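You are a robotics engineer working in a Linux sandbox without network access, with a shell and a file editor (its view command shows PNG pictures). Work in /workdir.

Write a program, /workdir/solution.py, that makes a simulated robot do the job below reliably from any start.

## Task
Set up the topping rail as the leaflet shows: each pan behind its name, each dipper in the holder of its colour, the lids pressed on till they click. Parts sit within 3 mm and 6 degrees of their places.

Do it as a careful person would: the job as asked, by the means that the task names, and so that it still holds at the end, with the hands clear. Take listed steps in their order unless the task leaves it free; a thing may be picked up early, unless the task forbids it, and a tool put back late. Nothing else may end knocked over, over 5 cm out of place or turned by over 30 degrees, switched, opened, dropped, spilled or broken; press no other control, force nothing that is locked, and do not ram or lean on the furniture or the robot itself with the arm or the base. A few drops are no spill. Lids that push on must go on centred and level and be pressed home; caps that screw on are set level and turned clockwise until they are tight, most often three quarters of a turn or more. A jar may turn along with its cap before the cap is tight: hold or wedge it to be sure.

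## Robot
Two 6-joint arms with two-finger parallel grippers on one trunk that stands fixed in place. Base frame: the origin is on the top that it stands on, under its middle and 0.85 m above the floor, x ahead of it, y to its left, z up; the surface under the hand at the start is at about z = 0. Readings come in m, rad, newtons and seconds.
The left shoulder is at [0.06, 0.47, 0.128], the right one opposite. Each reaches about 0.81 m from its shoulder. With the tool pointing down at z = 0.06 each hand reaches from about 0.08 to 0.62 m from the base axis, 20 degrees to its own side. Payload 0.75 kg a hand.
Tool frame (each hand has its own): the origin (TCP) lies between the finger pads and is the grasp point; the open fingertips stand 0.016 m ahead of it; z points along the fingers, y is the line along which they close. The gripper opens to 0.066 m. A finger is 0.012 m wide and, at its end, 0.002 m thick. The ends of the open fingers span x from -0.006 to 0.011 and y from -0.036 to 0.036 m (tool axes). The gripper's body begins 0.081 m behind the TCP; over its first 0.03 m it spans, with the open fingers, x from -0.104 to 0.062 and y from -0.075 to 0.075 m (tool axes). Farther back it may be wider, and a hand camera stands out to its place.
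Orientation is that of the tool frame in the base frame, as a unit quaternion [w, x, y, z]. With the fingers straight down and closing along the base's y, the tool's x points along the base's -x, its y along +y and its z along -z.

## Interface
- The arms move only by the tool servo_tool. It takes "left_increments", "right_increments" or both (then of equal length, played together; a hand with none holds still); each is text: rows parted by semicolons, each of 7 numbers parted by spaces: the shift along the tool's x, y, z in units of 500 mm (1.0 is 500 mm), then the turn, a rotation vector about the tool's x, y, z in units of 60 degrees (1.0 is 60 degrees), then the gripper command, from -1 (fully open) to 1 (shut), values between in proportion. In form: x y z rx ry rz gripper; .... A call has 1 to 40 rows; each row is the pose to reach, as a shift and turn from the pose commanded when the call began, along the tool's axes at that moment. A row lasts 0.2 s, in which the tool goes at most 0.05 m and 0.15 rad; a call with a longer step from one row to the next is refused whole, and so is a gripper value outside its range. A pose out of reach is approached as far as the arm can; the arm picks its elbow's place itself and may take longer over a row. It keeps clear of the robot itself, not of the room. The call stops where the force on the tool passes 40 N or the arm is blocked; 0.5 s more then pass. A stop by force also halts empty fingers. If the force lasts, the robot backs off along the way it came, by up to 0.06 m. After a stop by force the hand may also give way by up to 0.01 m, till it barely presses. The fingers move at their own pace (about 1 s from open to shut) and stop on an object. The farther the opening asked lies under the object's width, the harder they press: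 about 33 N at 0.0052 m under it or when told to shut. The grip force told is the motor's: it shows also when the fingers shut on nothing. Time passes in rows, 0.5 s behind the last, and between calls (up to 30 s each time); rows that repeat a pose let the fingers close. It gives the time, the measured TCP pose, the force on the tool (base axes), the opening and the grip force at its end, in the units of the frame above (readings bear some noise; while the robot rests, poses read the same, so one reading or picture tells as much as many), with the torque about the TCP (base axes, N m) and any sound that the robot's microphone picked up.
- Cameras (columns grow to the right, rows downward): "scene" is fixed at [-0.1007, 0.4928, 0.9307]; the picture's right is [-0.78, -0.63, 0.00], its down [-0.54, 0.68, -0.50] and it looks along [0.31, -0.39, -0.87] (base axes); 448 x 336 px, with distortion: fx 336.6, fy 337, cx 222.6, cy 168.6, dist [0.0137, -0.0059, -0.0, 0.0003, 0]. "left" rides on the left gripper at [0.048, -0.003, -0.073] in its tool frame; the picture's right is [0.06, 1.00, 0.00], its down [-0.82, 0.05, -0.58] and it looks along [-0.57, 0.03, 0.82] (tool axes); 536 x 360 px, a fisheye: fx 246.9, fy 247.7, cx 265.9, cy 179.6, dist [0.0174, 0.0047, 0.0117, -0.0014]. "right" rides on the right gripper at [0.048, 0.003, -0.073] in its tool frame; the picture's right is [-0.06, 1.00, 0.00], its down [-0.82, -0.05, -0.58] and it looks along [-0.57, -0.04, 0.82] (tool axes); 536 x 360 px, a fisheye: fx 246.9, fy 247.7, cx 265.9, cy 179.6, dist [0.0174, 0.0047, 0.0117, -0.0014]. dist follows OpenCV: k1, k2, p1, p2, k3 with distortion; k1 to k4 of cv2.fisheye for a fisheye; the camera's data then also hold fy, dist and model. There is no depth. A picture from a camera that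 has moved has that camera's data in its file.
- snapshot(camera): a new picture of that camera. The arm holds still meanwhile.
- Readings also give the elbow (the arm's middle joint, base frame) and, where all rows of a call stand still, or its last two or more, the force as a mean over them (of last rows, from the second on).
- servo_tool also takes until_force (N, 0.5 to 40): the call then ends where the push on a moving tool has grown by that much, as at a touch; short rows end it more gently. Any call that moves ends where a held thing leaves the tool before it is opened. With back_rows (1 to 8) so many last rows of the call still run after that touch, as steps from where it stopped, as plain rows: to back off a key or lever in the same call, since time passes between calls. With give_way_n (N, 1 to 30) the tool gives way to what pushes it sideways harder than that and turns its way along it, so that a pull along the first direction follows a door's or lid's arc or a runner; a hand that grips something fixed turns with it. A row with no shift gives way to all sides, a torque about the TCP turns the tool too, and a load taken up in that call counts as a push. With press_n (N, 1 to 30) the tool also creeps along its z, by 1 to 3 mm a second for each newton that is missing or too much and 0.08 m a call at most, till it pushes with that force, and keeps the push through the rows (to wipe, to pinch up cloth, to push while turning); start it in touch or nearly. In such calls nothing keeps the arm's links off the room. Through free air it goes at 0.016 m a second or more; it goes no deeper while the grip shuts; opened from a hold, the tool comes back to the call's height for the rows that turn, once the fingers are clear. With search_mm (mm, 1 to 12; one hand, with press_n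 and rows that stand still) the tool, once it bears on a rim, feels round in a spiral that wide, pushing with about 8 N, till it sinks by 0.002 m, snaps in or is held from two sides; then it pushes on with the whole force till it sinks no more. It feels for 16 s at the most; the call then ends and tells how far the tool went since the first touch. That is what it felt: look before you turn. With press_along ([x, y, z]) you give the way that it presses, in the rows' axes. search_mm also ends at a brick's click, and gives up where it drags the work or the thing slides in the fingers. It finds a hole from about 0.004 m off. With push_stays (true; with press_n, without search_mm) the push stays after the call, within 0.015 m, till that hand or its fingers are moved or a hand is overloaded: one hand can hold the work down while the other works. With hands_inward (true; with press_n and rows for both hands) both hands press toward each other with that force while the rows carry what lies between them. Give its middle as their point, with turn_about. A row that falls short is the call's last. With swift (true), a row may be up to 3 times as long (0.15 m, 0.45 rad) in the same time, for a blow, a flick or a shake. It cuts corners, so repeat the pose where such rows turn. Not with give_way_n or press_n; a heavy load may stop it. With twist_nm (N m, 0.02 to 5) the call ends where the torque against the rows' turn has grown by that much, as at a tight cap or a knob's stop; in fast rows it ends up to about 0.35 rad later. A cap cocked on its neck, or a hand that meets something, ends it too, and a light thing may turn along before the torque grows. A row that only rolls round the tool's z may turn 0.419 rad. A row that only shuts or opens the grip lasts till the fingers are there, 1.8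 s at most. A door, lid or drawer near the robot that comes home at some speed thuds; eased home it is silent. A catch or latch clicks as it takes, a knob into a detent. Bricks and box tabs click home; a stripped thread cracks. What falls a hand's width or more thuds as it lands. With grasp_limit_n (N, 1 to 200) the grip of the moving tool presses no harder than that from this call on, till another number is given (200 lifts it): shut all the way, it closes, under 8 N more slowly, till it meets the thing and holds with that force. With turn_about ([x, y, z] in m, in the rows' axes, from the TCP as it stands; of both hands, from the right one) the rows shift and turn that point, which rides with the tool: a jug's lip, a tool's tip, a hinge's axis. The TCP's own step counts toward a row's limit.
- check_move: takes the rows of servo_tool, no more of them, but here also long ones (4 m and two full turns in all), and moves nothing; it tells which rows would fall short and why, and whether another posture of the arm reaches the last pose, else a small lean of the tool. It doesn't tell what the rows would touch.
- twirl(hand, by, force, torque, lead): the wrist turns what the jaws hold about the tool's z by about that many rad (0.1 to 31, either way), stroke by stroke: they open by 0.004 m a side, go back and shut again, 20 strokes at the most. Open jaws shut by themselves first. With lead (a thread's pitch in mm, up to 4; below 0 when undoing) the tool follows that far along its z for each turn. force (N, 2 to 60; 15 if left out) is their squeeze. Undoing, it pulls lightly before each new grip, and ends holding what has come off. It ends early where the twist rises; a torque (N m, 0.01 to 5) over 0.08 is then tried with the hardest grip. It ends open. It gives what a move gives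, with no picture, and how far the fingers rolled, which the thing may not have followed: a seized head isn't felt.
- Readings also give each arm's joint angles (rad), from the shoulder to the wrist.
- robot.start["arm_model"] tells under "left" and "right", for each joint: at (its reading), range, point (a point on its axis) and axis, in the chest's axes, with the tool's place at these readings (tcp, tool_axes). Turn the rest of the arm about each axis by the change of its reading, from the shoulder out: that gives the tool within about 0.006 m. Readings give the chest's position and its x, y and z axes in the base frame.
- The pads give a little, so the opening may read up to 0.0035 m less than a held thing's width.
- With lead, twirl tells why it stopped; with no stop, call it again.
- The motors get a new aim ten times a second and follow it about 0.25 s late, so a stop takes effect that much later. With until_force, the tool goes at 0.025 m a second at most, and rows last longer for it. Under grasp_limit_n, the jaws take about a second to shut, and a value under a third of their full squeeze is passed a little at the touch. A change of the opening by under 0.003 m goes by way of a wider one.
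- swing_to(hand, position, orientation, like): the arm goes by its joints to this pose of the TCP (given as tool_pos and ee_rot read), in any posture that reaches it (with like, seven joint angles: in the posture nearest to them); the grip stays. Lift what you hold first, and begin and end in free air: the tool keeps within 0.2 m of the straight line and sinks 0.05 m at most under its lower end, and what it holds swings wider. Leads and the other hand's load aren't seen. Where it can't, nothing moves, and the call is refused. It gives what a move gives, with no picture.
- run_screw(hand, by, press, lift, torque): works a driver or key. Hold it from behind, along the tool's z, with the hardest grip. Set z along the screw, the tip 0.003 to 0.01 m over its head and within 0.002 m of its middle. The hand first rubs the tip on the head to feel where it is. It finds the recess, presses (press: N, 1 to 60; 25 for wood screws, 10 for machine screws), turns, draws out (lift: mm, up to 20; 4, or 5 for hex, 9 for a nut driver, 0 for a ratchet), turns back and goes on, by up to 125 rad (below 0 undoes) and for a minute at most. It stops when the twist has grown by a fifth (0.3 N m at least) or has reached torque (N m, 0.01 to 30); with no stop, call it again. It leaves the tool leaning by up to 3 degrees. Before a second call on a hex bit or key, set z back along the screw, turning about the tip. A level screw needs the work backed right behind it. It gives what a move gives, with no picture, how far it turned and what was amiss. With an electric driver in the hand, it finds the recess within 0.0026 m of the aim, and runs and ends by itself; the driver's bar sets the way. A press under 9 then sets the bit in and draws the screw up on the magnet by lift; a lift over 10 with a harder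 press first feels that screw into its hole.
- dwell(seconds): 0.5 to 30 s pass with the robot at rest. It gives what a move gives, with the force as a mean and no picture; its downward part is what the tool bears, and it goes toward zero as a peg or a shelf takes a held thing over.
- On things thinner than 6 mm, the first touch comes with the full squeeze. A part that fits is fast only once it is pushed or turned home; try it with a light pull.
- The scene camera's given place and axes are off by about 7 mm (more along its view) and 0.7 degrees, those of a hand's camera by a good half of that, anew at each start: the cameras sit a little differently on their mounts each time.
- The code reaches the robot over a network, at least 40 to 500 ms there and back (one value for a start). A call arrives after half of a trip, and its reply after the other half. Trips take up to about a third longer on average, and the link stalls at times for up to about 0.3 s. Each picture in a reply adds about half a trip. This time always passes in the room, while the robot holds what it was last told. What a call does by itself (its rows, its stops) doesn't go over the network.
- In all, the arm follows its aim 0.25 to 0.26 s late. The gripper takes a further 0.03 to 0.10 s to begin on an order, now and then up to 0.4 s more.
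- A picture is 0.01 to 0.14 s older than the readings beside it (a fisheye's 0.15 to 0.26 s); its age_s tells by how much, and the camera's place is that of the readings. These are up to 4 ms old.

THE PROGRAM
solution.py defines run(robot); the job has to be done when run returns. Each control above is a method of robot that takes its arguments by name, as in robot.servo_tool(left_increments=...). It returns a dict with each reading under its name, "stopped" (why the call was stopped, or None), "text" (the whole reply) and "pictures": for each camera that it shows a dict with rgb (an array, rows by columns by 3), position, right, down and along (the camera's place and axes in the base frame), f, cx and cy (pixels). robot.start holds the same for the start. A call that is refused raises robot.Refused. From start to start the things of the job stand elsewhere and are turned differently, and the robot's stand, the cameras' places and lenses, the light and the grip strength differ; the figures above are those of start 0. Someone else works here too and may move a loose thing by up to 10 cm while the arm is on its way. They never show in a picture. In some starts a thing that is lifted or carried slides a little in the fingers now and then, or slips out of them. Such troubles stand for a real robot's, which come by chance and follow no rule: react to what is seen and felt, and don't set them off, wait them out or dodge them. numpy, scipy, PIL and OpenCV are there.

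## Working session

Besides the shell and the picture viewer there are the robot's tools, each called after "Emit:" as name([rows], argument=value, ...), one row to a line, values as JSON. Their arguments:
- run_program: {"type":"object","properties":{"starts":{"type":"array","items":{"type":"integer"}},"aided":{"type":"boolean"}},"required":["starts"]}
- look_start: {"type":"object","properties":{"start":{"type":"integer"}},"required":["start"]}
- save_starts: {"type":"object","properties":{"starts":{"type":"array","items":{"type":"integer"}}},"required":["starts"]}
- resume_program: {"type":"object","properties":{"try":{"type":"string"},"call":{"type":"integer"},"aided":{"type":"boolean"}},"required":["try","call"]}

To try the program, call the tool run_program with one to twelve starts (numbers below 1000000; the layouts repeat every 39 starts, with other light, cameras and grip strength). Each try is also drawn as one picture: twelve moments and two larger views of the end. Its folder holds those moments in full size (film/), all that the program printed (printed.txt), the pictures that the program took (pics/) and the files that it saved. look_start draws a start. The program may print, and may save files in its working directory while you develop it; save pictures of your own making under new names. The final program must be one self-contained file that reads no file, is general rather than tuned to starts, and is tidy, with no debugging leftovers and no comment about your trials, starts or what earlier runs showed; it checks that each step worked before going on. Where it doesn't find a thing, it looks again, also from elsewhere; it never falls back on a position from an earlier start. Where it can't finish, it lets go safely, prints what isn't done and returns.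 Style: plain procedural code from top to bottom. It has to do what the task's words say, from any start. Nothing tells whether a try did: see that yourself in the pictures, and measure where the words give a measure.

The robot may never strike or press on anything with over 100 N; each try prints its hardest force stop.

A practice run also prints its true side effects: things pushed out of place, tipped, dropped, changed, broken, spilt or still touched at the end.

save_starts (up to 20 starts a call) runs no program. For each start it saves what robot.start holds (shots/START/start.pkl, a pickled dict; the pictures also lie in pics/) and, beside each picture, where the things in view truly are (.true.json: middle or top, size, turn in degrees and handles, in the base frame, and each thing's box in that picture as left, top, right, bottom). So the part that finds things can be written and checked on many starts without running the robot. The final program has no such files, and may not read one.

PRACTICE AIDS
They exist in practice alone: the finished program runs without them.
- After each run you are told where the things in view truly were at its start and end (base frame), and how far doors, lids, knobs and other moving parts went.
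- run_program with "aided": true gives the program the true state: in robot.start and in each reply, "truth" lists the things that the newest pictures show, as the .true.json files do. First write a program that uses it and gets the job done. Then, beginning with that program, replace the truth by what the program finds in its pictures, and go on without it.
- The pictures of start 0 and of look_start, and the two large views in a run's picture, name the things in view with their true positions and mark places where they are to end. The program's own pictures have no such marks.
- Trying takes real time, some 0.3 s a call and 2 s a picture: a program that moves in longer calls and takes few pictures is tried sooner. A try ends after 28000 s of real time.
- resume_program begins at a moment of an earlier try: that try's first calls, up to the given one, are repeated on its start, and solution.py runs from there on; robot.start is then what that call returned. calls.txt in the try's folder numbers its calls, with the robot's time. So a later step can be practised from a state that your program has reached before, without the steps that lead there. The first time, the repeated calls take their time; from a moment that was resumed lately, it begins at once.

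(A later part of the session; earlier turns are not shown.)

View /workdir/v/a.png

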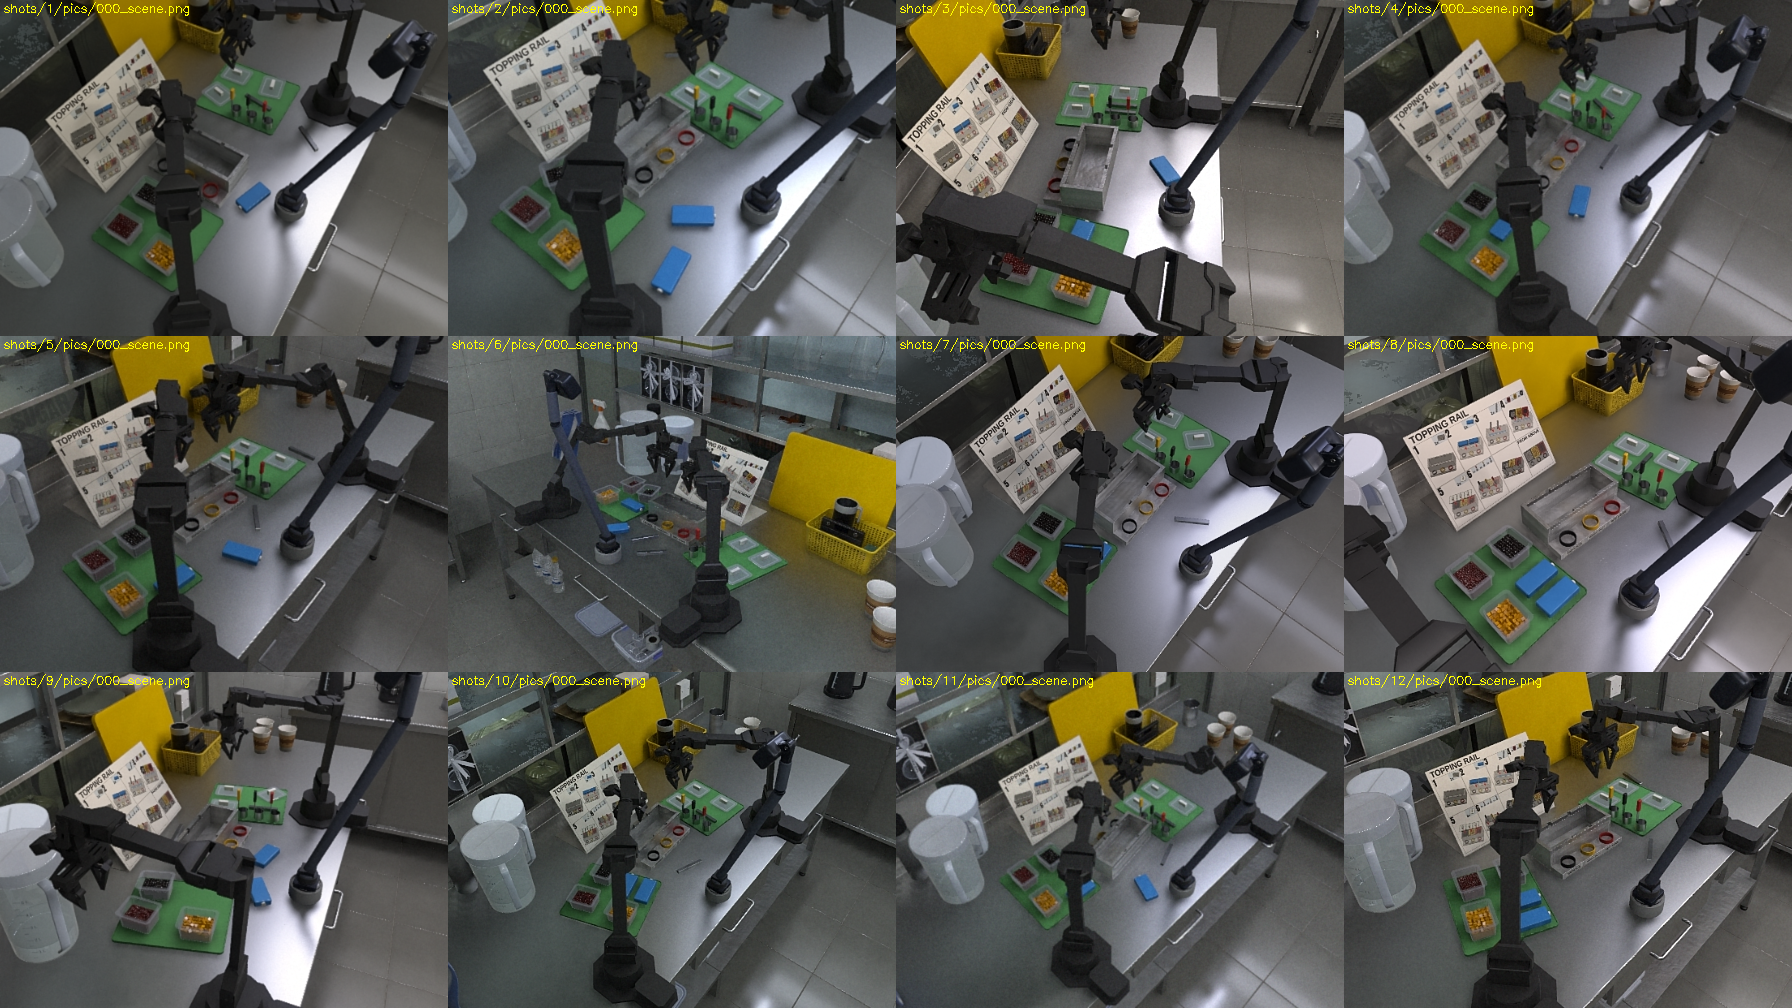

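View /workdir/v/b.png

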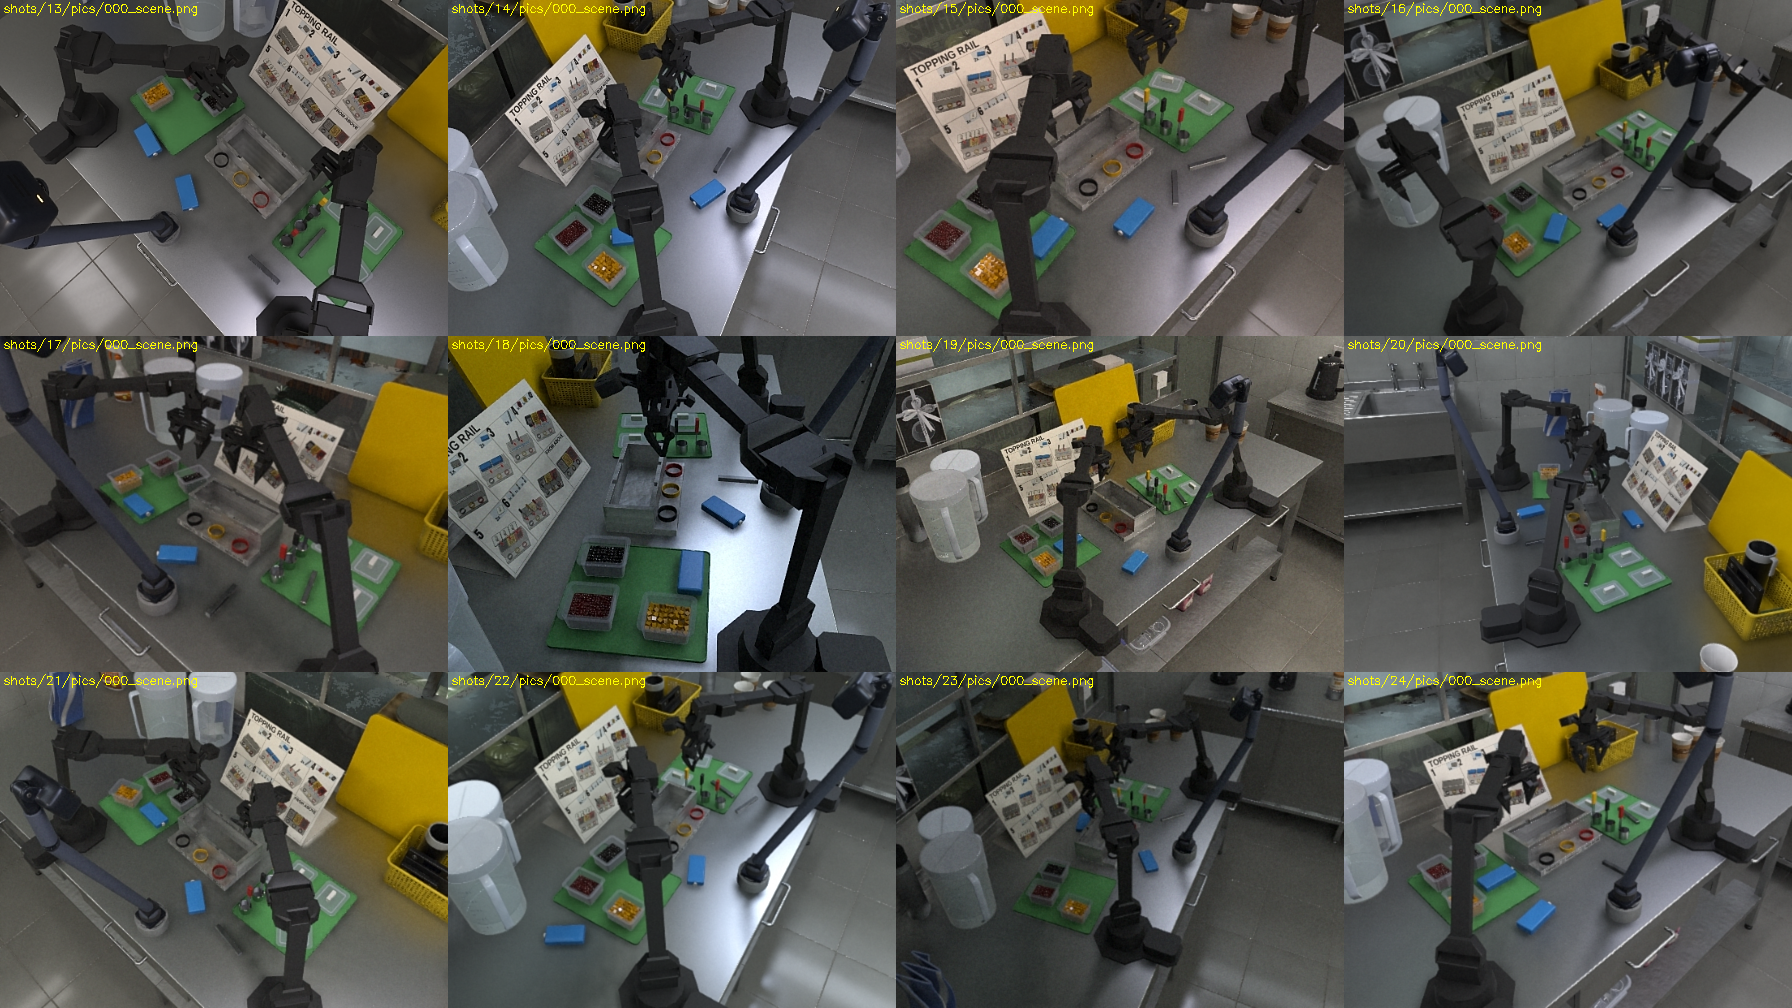

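```bash
cd /workdir; python3 - <<'E'
import pickle,numpy as np,json
np.set_printoptions(precision=3,suppress=True,linewidth=200)
for s in range(39):
    d=pickle.load(open(f'shots/{s}/start.pkl','rb'))
    p=d['pictures']['scene']; l=d['pictures']['left']
    print(s,p['position'],p['along'],p['f'],p['rgb'].shape[:2],l['f'],l['rgb'].shape[:2],np.array(d['left_tool_pos']),np.array(d['right_tool_pos']),d['arm_model']['left']['point'][1],d['arm_model']['right']['point'][1])
for s in (3,17,34):
  for c in ['scene']:
    for t in json.load(open(f'shots/{s}/pics/000_{c}.true.json'))['things']:
        if 'wate' in t['name'] or 'rail' in t['name']: print(s,t)
E
```

```text
0 [-0.101  0.493  0.931] [ 0.31  -0.386 -0.869] 336.6 (336, 448) 246.9 (360, 536) [0.319 0.151 0.233] [ 0.321 -0.145  0.234] [0.06, 0.47, 0.0] [0.06, -0.47, 0.0]
1 [-0.168  0.7    1.228] [ 0.284 -0.493 -0.823] 444.7 (336, 448) 246.9 (360, 536) [0.34  0.092 0.234] [ 0.337 -0.246  0.268] [0.06, 0.47, 0.0] [0.06, -0.47, 0.0]
2 [-0.224  0.593  0.939] [ 0.399 -0.464 -0.791] 417.7 (336, 448) 246.9 (360, 536) [0.317 0.155 0.234] [ 0.277 -0.082  0.285] [0.06, 0.47, 0.0] [0.06, -0.47, 0.0]
3 [0.044 0.721 0.898] [ 0.105 -0.688 -0.719] 390.5 (336, 448) 246.9 (360, 536) [0.301 0.47  0.325] [ 0.259 -0.329  0.339] [0.06, 0.47, 0.0] [0.06, -0.47, 0.0]
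4 [-0.229  0.745  1.22 ] [ 0.322 -0.478 -0.817] 444.7 (336, 448) 246.9 (360, 536) [0.321 0.148 0.234] [ 0.321 -0.147  0.234] [0.06, 0.47, 0.0] [0.06, -0.47, 0.0]
5 [-0.401  0.877  0.963] [ 0.47  -0.593 -0.653] 444.7 (336, 448) 246.9 (360, 536) [0.278 0.22  0.313] [ 0.344 -0.078  0.233] [0.06, 0.47, 0.0] [0.06, -0.47, 0.0]
6 [-0.801 -1.175  1.013] [ 0.606  0.629 -0.487] 444.7 (336, 448) 246.9 (360, 536) [0.345 0.072 0.233] [ 0.317 -0.154  0.234] [0.06, 0.47, 0.0] [0.06, -0.47, 0.0]
7 [-0.159  0.578  1.315] [ 0.327 -0.4   -0.857] 444.7 (336, 448) 246.9 (360, 536) [0.345 0.073 0.233] [ 0.356 -0.218  0.234] [0.06, 0.47, 0.0] [0.06, -0.47, 0.0]
8 [-0.23   0.51   0.912] [ 0.455 -0.501 -0.736] 399.1 (336, 448) 246.9 (360, 536) [0.301 0.469 0.325] [ 0.326 -0.365  0.336] [0.06, 0.47, 0.0] [0.06, -0.47, 0.0]
9 [-0.132  1.035  0.928] [ 0.294 -0.76  -0.58 ] 444.7 (336, 448) 246.9 (360, 536) [0.396 0.471 0.266] [ 0.363 -0.334  0.272] [0.06, 0.47, 0.0] [0.06, -0.47, 0.0]
10 [-0.524  0.966  1.349] [ 0.429 -0.562 -0.707] 444.7 (336, 448) 246.9 (360, 536) [0.343 0.083 0.233] [ 0.352 -0.224  0.235] [0.06, 0.47, 0.0] [0.06, -0.47, 0.0]
11 [-0.525  0.87   1.422] [ 0.457 -0.47  -0.756] 444.7 (336, 448) 246.9 (360, 536) [0.312 0.167 0.235] [ 0.348 -0.058  0.234] [0.06, 0.47, 0.0] [0.06, -0.47, 0.0]
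12 [-0.447  0.835  0.982] [ 0.528 -0.581 -0.62 ] 444.7 (336, 448) 246.9 (360, 536) [0.338 0.1   0.233] [ 0.316 -0.158  0.269] [0.06, 0.47, 0.0] [0.06, -0.47, 0.0]
13 [-0.001 -0.271  1.119] [ 0.229  0.237 -0.944] 365.9 (336, 448) 246.9 (360, 536) [0.329 0.127 0.234] [ 0.368 -0.263  0.234] [0.06, 0.47, 0.0] [0.06, -0.47, 0.0]
14 [-0.132  0.781  1.152] [ 0.26  -0.567 -0.782] 444.7 (336, 448) 246.9 (360, 536) [0.335 0.109 0.234] [ 0.307 -0.173  0.234] [0.06, 0.47, 0.0] [0.06, -0.47, 0.0]
15 [-0.256  0.585  0.894] [ 0.464 -0.467 -0.753] 432.1 (336, 448) 246.9 (360, 536) [0.323 0.142 0.234] [ 0.322 -0.144  0.259] [0.06, 0.47, 0.0] [0.06, -0.47, 0.0]
16 [-0.576  0.692  1.125] [ 0.57  -0.475 -0.67 ] 444.7 (336, 448) 246.9 (360, 536) [0.3   0.47  0.316] [ 0.27  -0.404  0.321] [0.06, 0.47, 0.0] [0.06, -0.47, 0.0]
17 [-0.321 -0.501  0.799] [ 0.565  0.504 -0.654] 364.2 (336, 448) 246.9 (360, 536) [0.308 0.172 0.235] [ 0.285 -0.045  0.266] [0.06, 0.47, 0.0] [0.06, -0.47, 0.0]
18 [0.214 0.828 0.713] [ 0.069 -0.731 -0.679] 389.8 (336, 448) 246.9 (360, 536) [0.297 0.191 0.291] [ 0.284 -0.053  0.272] [0.06, 0.47, 0.0] [0.06, -0.47, 0.0]
19 [-0.749  1.014  1.188] [ 0.574 -0.547 -0.609] 444.7 (336, 448) 246.9 (360, 536) [0.332 0.118 0.234] [ 0.332 -0.118  0.234] [0.06, 0.47, 0.0] [0.06, -0.47, 0.0]
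20 [-0.114 -1.456  1.012] [ 0.206  0.831 -0.516] 444.7 (336, 448) 246.9 (360, 536) [0.309 0.17  0.234] [ 0.342 -0.086  0.233] [0.06, 0.47, 0.0] [0.06, -0.47, 0.0]
21 [-0.294 -0.582  1.234] [ 0.44   0.402 -0.803] 444.7 (336, 448) 246.9 (360, 536) [0.322 0.143 0.234] [ 0.323 -0.141  0.234] [0.06, 0.47, 0.0] [0.06, -0.47, 0.0]
22 [-0.206  0.87   1.137] [ 0.333 -0.576 -0.747] 444.7 (336, 448) 246.9 (360, 536) [0.335 0.109 0.234] [ 0.305 -0.177  0.234] [0.06, 0.47, 0.0] [0.06, -0.47, 0.0]
23 [-0.293  1.293  1.285] [ 0.3   -0.676 -0.673] 444.7 (336, 448) 246.9 (360, 536) [0.295 0.194 0.286] [ 0.335 -0.11   0.233] [0.06, 0.47, 0.0] [0.06, -0.47, 0.0]
24 [-0.538  0.726  0.894] [ 0.589 -0.562 -0.581] 444.7 (336, 448) 246.9 (360, 536) [0.341 0.091 0.234] [ 0.306 -0.176  0.278] [0.06, 0.47, 0.0] [0.06, -0.47, 0.0]
25 [-0.227  0.762  1.121] [ 0.346 -0.557 -0.755] 444.7 (336, 448) 246.9 (360, 536) [0.347 0.057 0.233] [ 0.348 -0.23   0.235] [0.06, 0.47, 0.0] [0.06, -0.47, 0.0]
26 [-0.698  0.768  1.466] [ 0.524 -0.432 -0.734] 444.7 (336, 448) 246.9 (360, 536) [0.285 0.041 0.271] [ 0.336 -0.249  0.257] [0.06, 0.47, 0.0] [0.06, -0.47, 0.0]
27 [-0.073  0.961  1.034] [ 0.223 -0.687 -0.691] 444.7 (336, 448) 246.9 (360, 536) [0.345 0.07  0.233] [ 0.35  -0.272  0.235] [0.06, 0.47, 0.0] [0.06, -0.47, 0.0]
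28 [-0.221  0.981  0.906] [ 0.3   -0.745 -0.595] 444.7 (336, 448) 246.9 (360, 536) [0.285 0.038 0.265] [ 0.276 -0.221  0.323] [0.06, 0.47, 0.0] [0.06, -0.47, 0.0]
29 [0.113 0.56  0.973] [ 0.117 -0.456 -0.882] 348.3 (336, 448) 246.9 (360, 536) [0.331 0.121 0.234] [ 0.276 -0.082  0.266] [0.06, 0.47, 0.0] [0.06, -0.47, 0.0]
30 [-0.017  0.622  0.941] [ 0.227 -0.508 -0.831] 369.1 (336, 448) 246.9 (360, 536) [0.313 0.164 0.274] [ 0.337 -0.105  0.234] [0.06, 0.47, 0.0] [0.06, -0.47, 0.0]
31 [-0.285  0.612  1.219] [ 0.384 -0.426 -0.819] 444.7 (336, 448) 246.9 (360, 536) [0.335 0.11  0.233] [ 0.336 -0.247  0.235] [0.06, 0.47, 0.0] [0.06, -0.47, 0.0]
32 [-0.117  0.846  1.121] [ 0.269 -0.601 -0.753] 444.7 (336, 448) 246.9 (360, 536) [0.338 0.1   0.234] [ 0.305 -0.179  0.284] [0.06, 0.47, 0.0] [0.06, -0.47, 0.0]
33 [-0.284  0.809  0.999] [ 0.38  -0.636 -0.671] 444.7 (336, 448) 246.9 (360, 536) [0.288 0.016 0.232] [ 0.302 -0.29   0.313] [0.06, 0.47, 0.0] [0.06, -0.47, 0.0]
34 [-0.095  0.785  1.248] [ 0.229 -0.5   -0.835] 444.7 (336, 448) 246.9 (360, 536) [0.339 0.095 0.233] [ 0.319 -0.148  0.233] [0.06, 0.47, 0.0] [0.06, -0.47, 0.0]
35 [-0.114  0.696  1.314] [ 0.251 -0.422 -0.871] 444.7 (336, 448) 246.9 (360, 536) [0.32  0.148 0.234] [ 0.331 -0.122  0.234] [0.06, 0.47, 0.0] [0.06, -0.47, 0.0]
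36 [-0.428  1.165  1.26 ] [ 0.395 -0.627 -0.671] 444.7 (336, 448) 246.9 (360, 536) [0.3   0.186 0.261] [ 0.347 -0.062  0.233] [0.06, 0.47, 0.0] [0.06, -0.47, 0.0]
37 [-0.048  0.69   0.82 ] [ 0.187 -0.694 -0.696] 408.6 (336, 448) 246.9 (360, 536) [0.288 0.006 0.232] [ 0.253 -0.333  0.352] [0.06, 0.47, 0.0] [0.06, -0.47, 0.0]
38 [-0.746 -1.134  1.022] [ 0.581  0.633 -0.512] 444.7 (336, 448) 246.9 (360, 536) [0.279 0.073 0.279] [ 0.346 -0.234  0.262] [0.06, 0.47, 0.0] [0.06, -0.47, 0.0]
3 {'name': 'topping rail', 'centre': [0.294, -0.111, 0.043], 'size': [0.281, 0.176, 0.085], 'yaw': 90.0, 'tilt': 0, 'foot_top_z': [0.0, 0.085], 'box': [147, 122, 223, 211]}
3 {'name': 'water pitcher lid', 'centre': [0.566, 0.438, 0.288], 'size': [0.195, 0.195, 0.043], 'yaw': -111.0, 'tilt': 0, 'foot_top_z': [0.266, 0.309], 'box': [-5, 223, 16, 295]}
3 {'name': 'water pitcher', 'centre': [0.549, 0.444, 0.15], 'size': [0.184, 0.22, 0.299], 'yaw': -111.0, 'tilt': 0, 'foot_top_z': [0.0, 0.299], 'handles': [[0.452, 0.482, 0.156]], 'box': [-5, 226, 54, 338]}
17 {'name': 'topping rail', 'centre': [0.323, 0.035, 0.043], 'size': [0.281, 0.176, 0.085], 'yaw': -89.0, 'tilt': 0, 'foot_top_z': [0.0, 0.085], 'box': [177, 141, 284, 230]}
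17 {'name': 'topping rail leaflet', 'centre': [0.628, 0.088, 0.133], 'size': [0.42, 0.193, 0.265], 'yaw': -96.0, 'tilt': 0, 'foot_top_z': [0.0, 0.265], 'box': [214, 65, 344, 173]}
34 {'name': 'topping rail', 'centre': [0.354, 0.03, 0.043], 'size': [0.281, 0.176, 0.085], 'yaw': -89.0, 'tilt': 0, 'foot_top_z': [0.0, 0.085], 'box': [148, 116, 234, 195]}
34 {'name': 'topping rail leaflet', 'centre': [0.648, 0.073, 0.133], 'size': [0.42, 0.193, 0.265], 'yaw': -92.0, 'tilt': 0, 'foot_top_z': [0.0, 0.265], 'box': [38, 42, 168, 197]}
```

```bash
cd /workdir; pip list 2>/dev/null | head -30; which gcc g++ cc clang; cat > explib.py <<'E'
import numpy as np, pickle, time
from scipy.spatial.transform import Rotation as Rot
LOG=[]
def q2R(q): return Rot.from_quat([q[1],q[2],q[3],q[0]]).as_matrix()
def R2q(R):
    q=Rot.from_matrix(R).as_quat(); return [q[3],q[0],q[1],q[2]]
def down(yaw=0,pitch=0,roll=0):
    # yaw: direction the camera looks to (deg); pitch>0 leans the fingers that way
    return Rot.from_euler('z',yaw,degrees=True).as_matrix()@np.diag([-1.,1,-1])@Rot.from_euler('YX',[-pitch,roll],degrees=True).as_matrix()
class E:
    def __init__(s,robot):
        s.r=robot; s.last=robot.start; s.grip={'left':-1,'right':-1}; s.log('start',robot.start)
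        s.cmd={h:s.pose(h) for h in ('left','right')}
    def log(s,tag,r):
        LOG.append((tag,r)); s.last={**s.last,**r}
    def pose(s,h): return np.array(s.last[h+'_tool_pos']),q2R(s.last[h+'_ee_rot'])
    def go(s,h,p,R,grip=None,tag='go',hold=0,step=0.04,**kw):
        p0,R0=s.cmd[h]; p=np.array(p,float)
        if grip is not None: s.grip[h]=grip
        d=R0.T@(p-p0); rv=Rot.from_matrix(R0.T@R).as_rotvec()
        n=int(max(1,np.ceil(np.linalg.norm(d)/step),np.ceil(np.linalg.norm(rv)/0.14)))
        rows=[np.r_[d*k/n/0.5,rv*k/n/np.radians(60),s.grip[h]] for k in list(range(1,n+1))+[n]*hold]
        t=time.time()
        r=s.r.servo_tool(**{h+'_increments':';'.join(' '.join('%.5f'%v for v in row) for row in rows)},**kw)
        s.cmd[h]=(p,R); s.log(tag,r)
        pm,Rm=s.pose(h)
        print(tag,h,'n',n,'t',r['time'],'real %.1f'%(time.time()-t),'err',np.round((pm-p)*1000,1),np.round(np.degrees(Rot.from_matrix(Rm@R.T).as_rotvec()),1),'F',r[h+'_force'],'w',r[h+'_grip_width'],r['stopped'],list(r.get('pictures',{})))
        return r
    def snap(s,c,tag='snap'):
        r=s.r.snapshot(camera=c); s.log(tag,r); return r
    def save(s): pickle.dump(LOG,open('log.pkl','wb'))
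E
cat > exp1.py <<'E'
def run(robot):
    e=E(robot)
    try:
        r=e.go('right',[0.25,-0.33,0.28],down(0)); print(r['text'])
        r=e.go('left',[0.33,0.10,0.25],down(0,30)); print(r['text'])
        r=e.snap('left'); print(r['text'], r.keys())
        e.go('left',[0.44,0.14,0.27],down(0,45)); e.snap('left')
        e.go('left',[0.44,0.04,0.25],down(-10,45)); e.snap('left')
        e.go('left',[0.42,0.10,0.19],down(0,35)); e.snap('left')
        e.go('left',[0.30,0.10,0.20],down(0,0)); 
        e.go('left',[0.20,0.08,0.12],down(0,10)); e.snap('left')
        e.go('left',[0.20,0.08,0.06],down(0,10)); e.snap('left')
        e.go('left',[0.25,0.08,0.18],down(0,-10))
        e.go('left',[0.36,0.07,0.16],down(0,-20)); e.snap('left')
        e.go('left',[0.36,0.10,0.15],down(-90,-10)); e.snap('left')
    finally:
        e.save()
E
cat explib.py exp1.py > solution.py
```

```text
which: no gcc in (/usr/local/sbin:/usr/local/bin:/usr/sbin:/usr/bin:/sbin:/bin)
which: no g++ in (/usr/local/sbin:/usr/local/bin:/usr/sbin:/usr/bin:/sbin:/bin)
which: no cc in (/usr/local/sbin:/usr/local/bin:/usr/sbin:/usr/bin:/sbin:/bin)
which: no clang in (/usr/local/sbin:/usr/local/bin:/usr/sbin:/usr/bin:/sbin:/bin)
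```

Emit:
run_program(starts=[0], aided=true)

```text
start 0: the program ran to its end; ended at 19 s after 19 calls; force stops 0; side effects: none; picture: runs/004_start0/film.png
truly, at the start (base frame, m): topping rail middle [0.335, 0.041, 0.043], turned -90.0 degrees; tapioca pan middle [0.421, 0.324, 0.033], turned -78.0 degrees; dipper middle [0.3, -0.161, 0.064], turned -89.0 degrees; mango jelly pan middle [0.244, 0.435, 0.033], turned -82.0 degrees; dipper middle [0.362, -0.16, 0.064], turned -89.0 degrees; red bean pan middle [0.398, 0.452, 0.033], turned -79.0 degrees; dipper middle [0.238, -0.162, 0.064], turned -89.0 degrees; ice pack middle [0.133, 0.103, 0.011], turned -58.0 degrees; support bar middle [0.289, -0.219, 0.013], turned -89.0 degrees; ice pack middle [0.481, 0.029, 0.011], turned -82.0 degrees; support bar middle [0.144, -0.228, 0.007], turned -176.0 degrees; pan lid middle [0.447, -0.211, 0.02], turned -89.0 degrees; pan lid middle [0.43, -0.315, 0.02], turned 90.0 degrees; pan lid middle [0.292, -0.344, 0.02], turned -89.0 degrees; right topping tray middle [0.36, -0.263, 0.005], turned -89.0 degrees; left topping tray middle [0.33, 0.379, 0.005], turned -80.0 degrees
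truly, at the end (base frame, m): topping rail middle [0.335, 0.041, 0.043], turned -90.0 degrees; tapioca pan middle [0.421, 0.324, 0.033], turned -78.0 degrees; dipper middle [0.3, -0.161, 0.064], turned -89.0 degrees; mango jelly pan middle [0.244, 0.435, 0.033], turned -82.0 degrees; dipper middle [0.362, -0.16, 0.064], turned -89.0 degrees; red bean pan middle [0.398, 0.452, 0.033], turned -79.0 degrees; dipper middle [0.238, -0.162, 0.064], turned -89.0 degrees; ice pack middle [0.133, 0.103, 0.011], turned -58.0 degrees; support bar middle [0.289, -0.219, 0.013], turned -89.0 degrees; ice pack middle [0.481, 0.029, 0.011], turned -82.0 degrees; support bar middle [0.144, -0.228, 0.007], turned -176.0 degrees; pan lid middle [0.447, -0.211, 0.02], turned -89.0 degrees; pan lid middle [0.43, -0.315, 0.02], turned 90.0 degrees; pan lid middle [0.292, -0.344, 0.02], turned -89.0 degrees; topping rail leaflet middle [0.655, 0.05, 0.133], turned -91.0 degrees; right topping tray middle [0.36, -0.263, 0.005], turned -89.0 degrees
truly, parts that move: middle bench drawer slides from 0 (shut) to 340 (open) mm: 0 at the start, 0 to 0 on the way, 0 at the end
 -0.5]
left_moment: [-0.1, -0.05, 0.0]
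left_grip_width: 0.066
left_finger_force: 0.0
left_joint angles: [0.888, 0.187, 0.0, 1.312, 0.0, 1.658, 0.883]
left_elbow: [0.1321, 0.3809, 0.4121]
right_tool_pos: [0.2502, -0.3262, 0.2797]
right_ee_rot: [0.002, 0.003, 1.0, 0.002]
right_force: [5.2, 6.3, 3.2]
right_moment: [0.23, -0.24, -0.04]
right_grip_width: 0.066
right_finger_force: 0.0
right_joint angles: [0.646, -0.387, 0.0, 1.787, 0.002, 1.738, 0.649]
right_elbow: [0.0139, -0.5049, 0.4281]
right joints allow a turn about the tool's z of: [2.269, -3.665]
chest position: [-0.0002, 0.0, 0.1279]
chest axes: [[1.0, 0.0, 0.0], [0.0, 1.0, 0.0], [0.0, 0.0, 1.0]]
go left n 4 t 3.2 real 1.1 err [-3.6 -0.6 -3.1] [ 0.4  0.5 -0. ] F [5.6, -9.6, 5.7] w 0.066 None []
time: 3.2
left_tool_pos: [0.3264, 0.0994, 0.2469]
left_ee_rot: [0.255, 0.001, 0.967, 0.003]
left_force: [5.6, -9.6, 5.7]
left_moment: [0.2, 0.23, 0.11]
left_grip_width: 0.066
left_finger_force: 0.1
left_joint angles: [1.145, 0.166, 0.0, 1.384, -0.475, 1.391, 1.182]
left_elbow: [0.105, 0.372, 0.414]
right_tool_pos: [0.2498, -0.3266, 0.2793]
right_ee_rot: [0.001, 0.003, 1.0, 0.002]
right_force: [5.4, 5.7, 3.8]
right_moment: [0.16, -0.23, -0.04]
right_grip_width: 0.066
right_finger_force: 0.0
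right_joint angles: [0.646, -0.387, 0.0, 1.789, 0.002, 1.738, 0.649]
right_elbow: [0.0131, -0.5049, 0.428]
left joints allow a turn about the tool's z of: [4.189, -1.745]
chest position: [-0.0002, 0.0, 0.1279]
chest axes: [[1.0, 0.0, 0.0], [0.0, 1.0, 0.0], [0.0, 0.0, 1.0]]
taken dict_keys(['stopped', 'text', 'taken', 'truth', 'pictures'])
go left n 3 t 4.7 real 0.9 err [-3.6 -0.5 -6.1] [0.  0.5 0.5] F [5.2, -7.7, 4.8] w 0.066 None []
go left n 3 t 6.3 real 1.3 err [-1.3  2.4  1.3] [0.4 0.  0.5] F [-5.5, 11.8, -5.2] w 0.066 None []
go left n 3 t 7.7 real 0.9 err [ 1.6 -3.8 -2.5] [ 0.9  0.1 -0.4] F [9.2, -14.6, 0.2] w 0.066 None []
go left n 5 t 9.6 real 1.5 err [ 2.1 -0.6 -6.8] [ 0.8  0.  -0.1] F [-0.5, 0.0, -5.8] w 0.066 None []
go left n 4 t 11.0 real 1.3 err [-0.7 -2.  -3.2] [0.4 0.  0.2] F [2.7, -8.5, 1.8] w 0.066 None []
go left n 2 t 12.2 real 1.0 err [-0.2 -1.1  5.8] [-0.2 -0.4  0.1] F [-0.1, -2.0, 5.1] w 0.066 None []
go left n 4 t 13.9 real 1.2 err [-1.9  3.1 -0.4] [ 0.1 -0.5  0.3] F [-6.5, 11.4, -4.3] w 0.066 None []
go left n 3 t 15.4 real 1.3 err [ 1.6  3.5 -0.1] [ 0.1 -0.3  0.3] F [-15.4, 16.5, -6.7] w 0.066 None []
go left n 12 t 18.6 real 2.4 err [ 2.  -0.2 -8.6] [0.9 0.5 0.4] F [12.9, -18.1, 3.2] w 0.066 None []
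```

View /workdir/v/a.png

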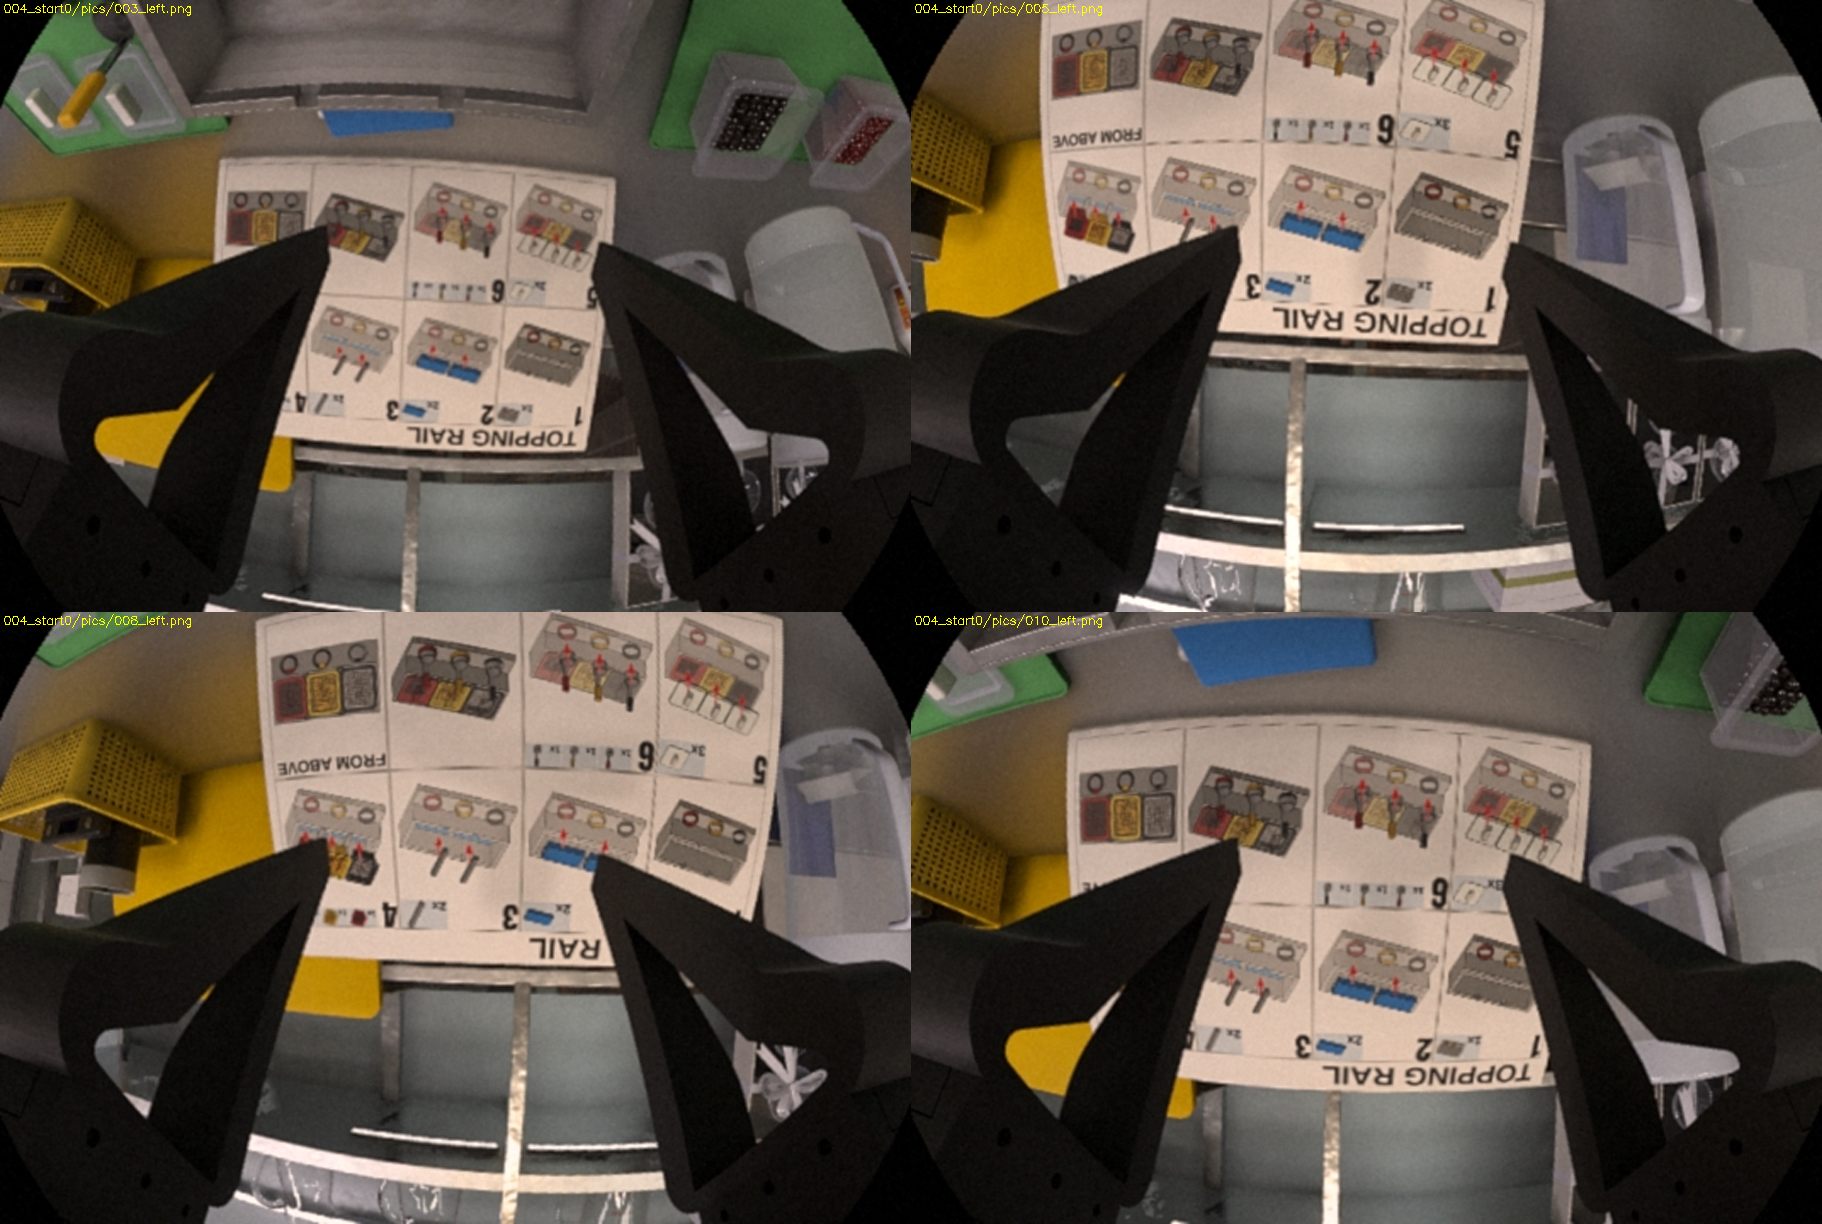

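View /workdir/v/b.png

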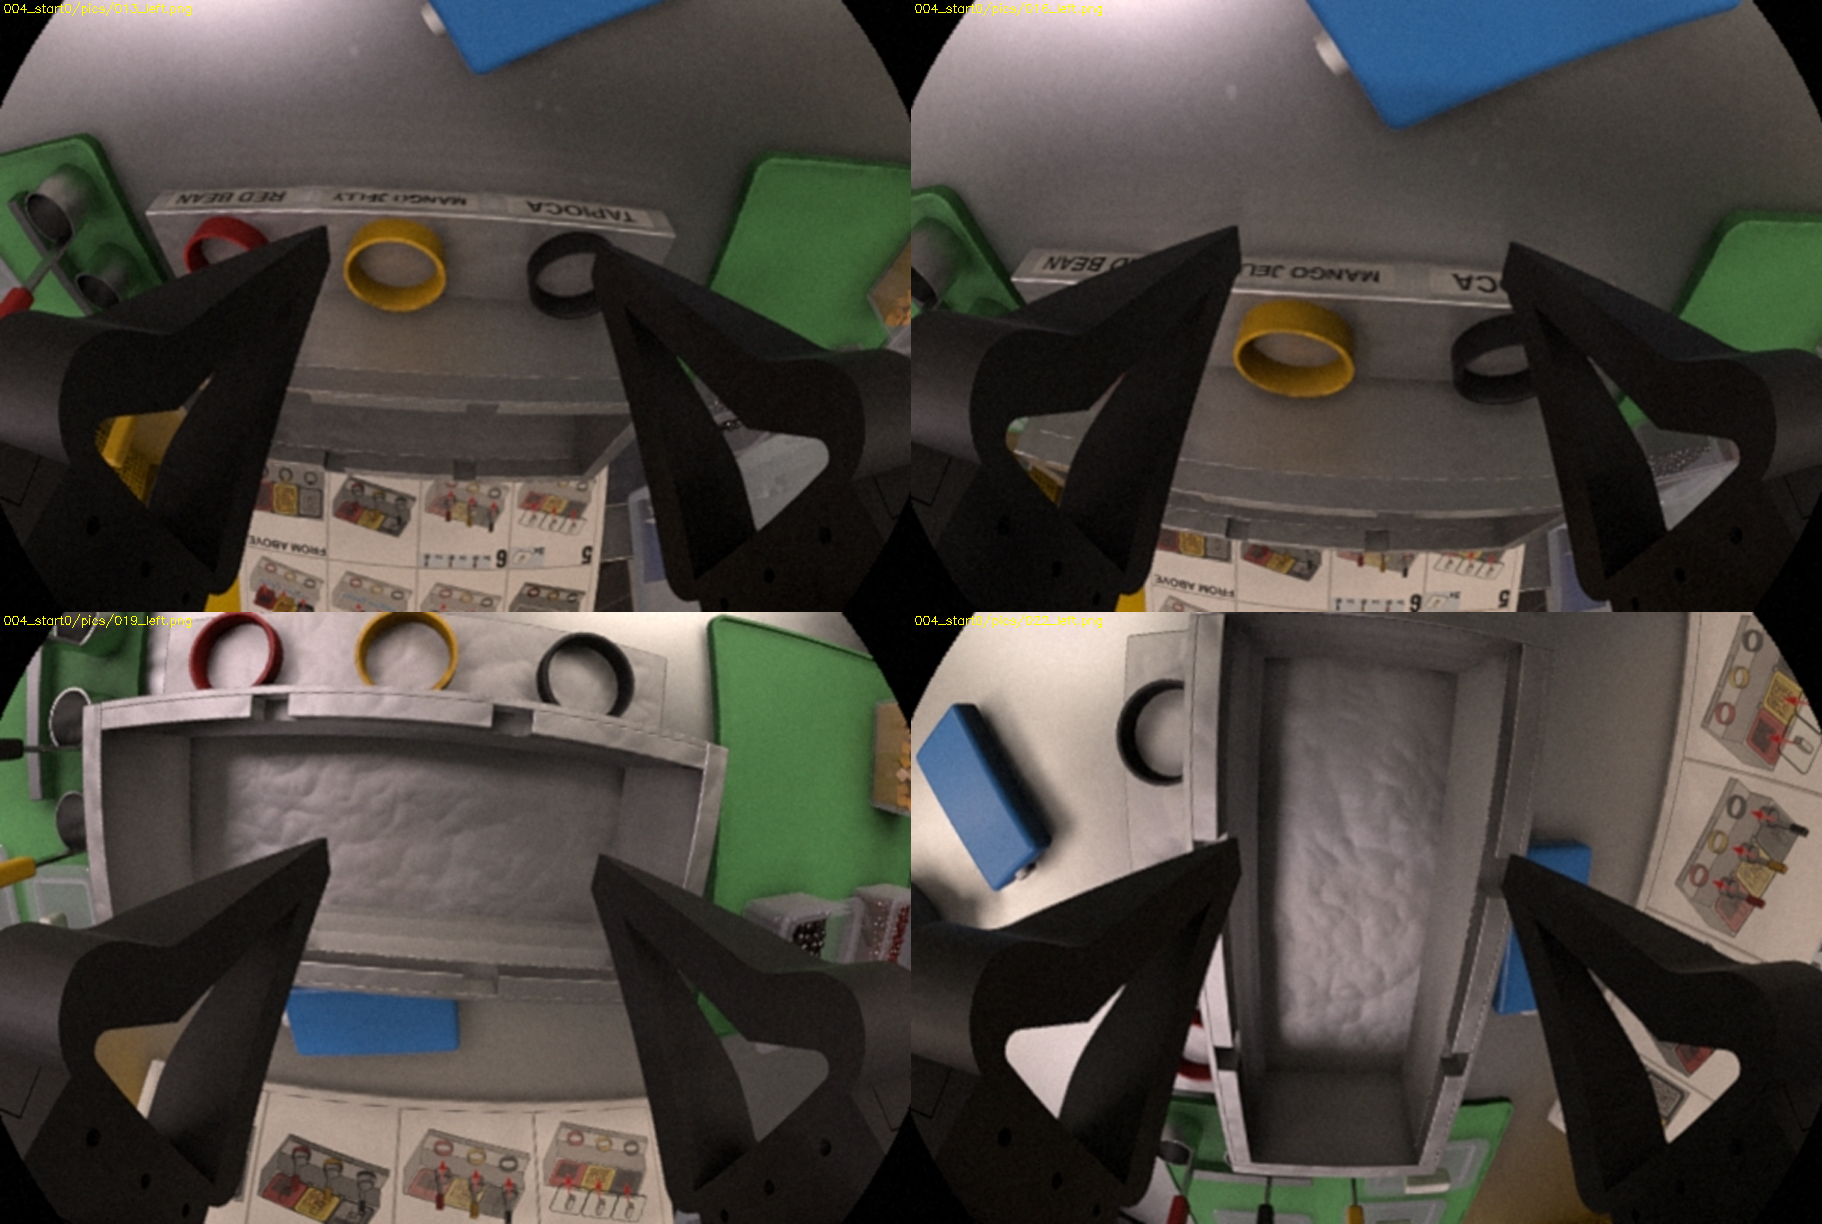

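```bash
cd /workdir; python3 - <<'E'
import cv2
a=cv2.imread('runs/004_start0/pics/005_left.png')[0:205,70:380]
b=cv2.imread('runs/004_start0/pics/008_left.png')[0:205,145:465]
cv2.imwrite('v/a.png',cv2.resize(a[::-1,::-1],None,fx=4.5,fy=4.5,interpolation=cv2.INTER_LANCZOS4))
E
```

```text
(no output)
```

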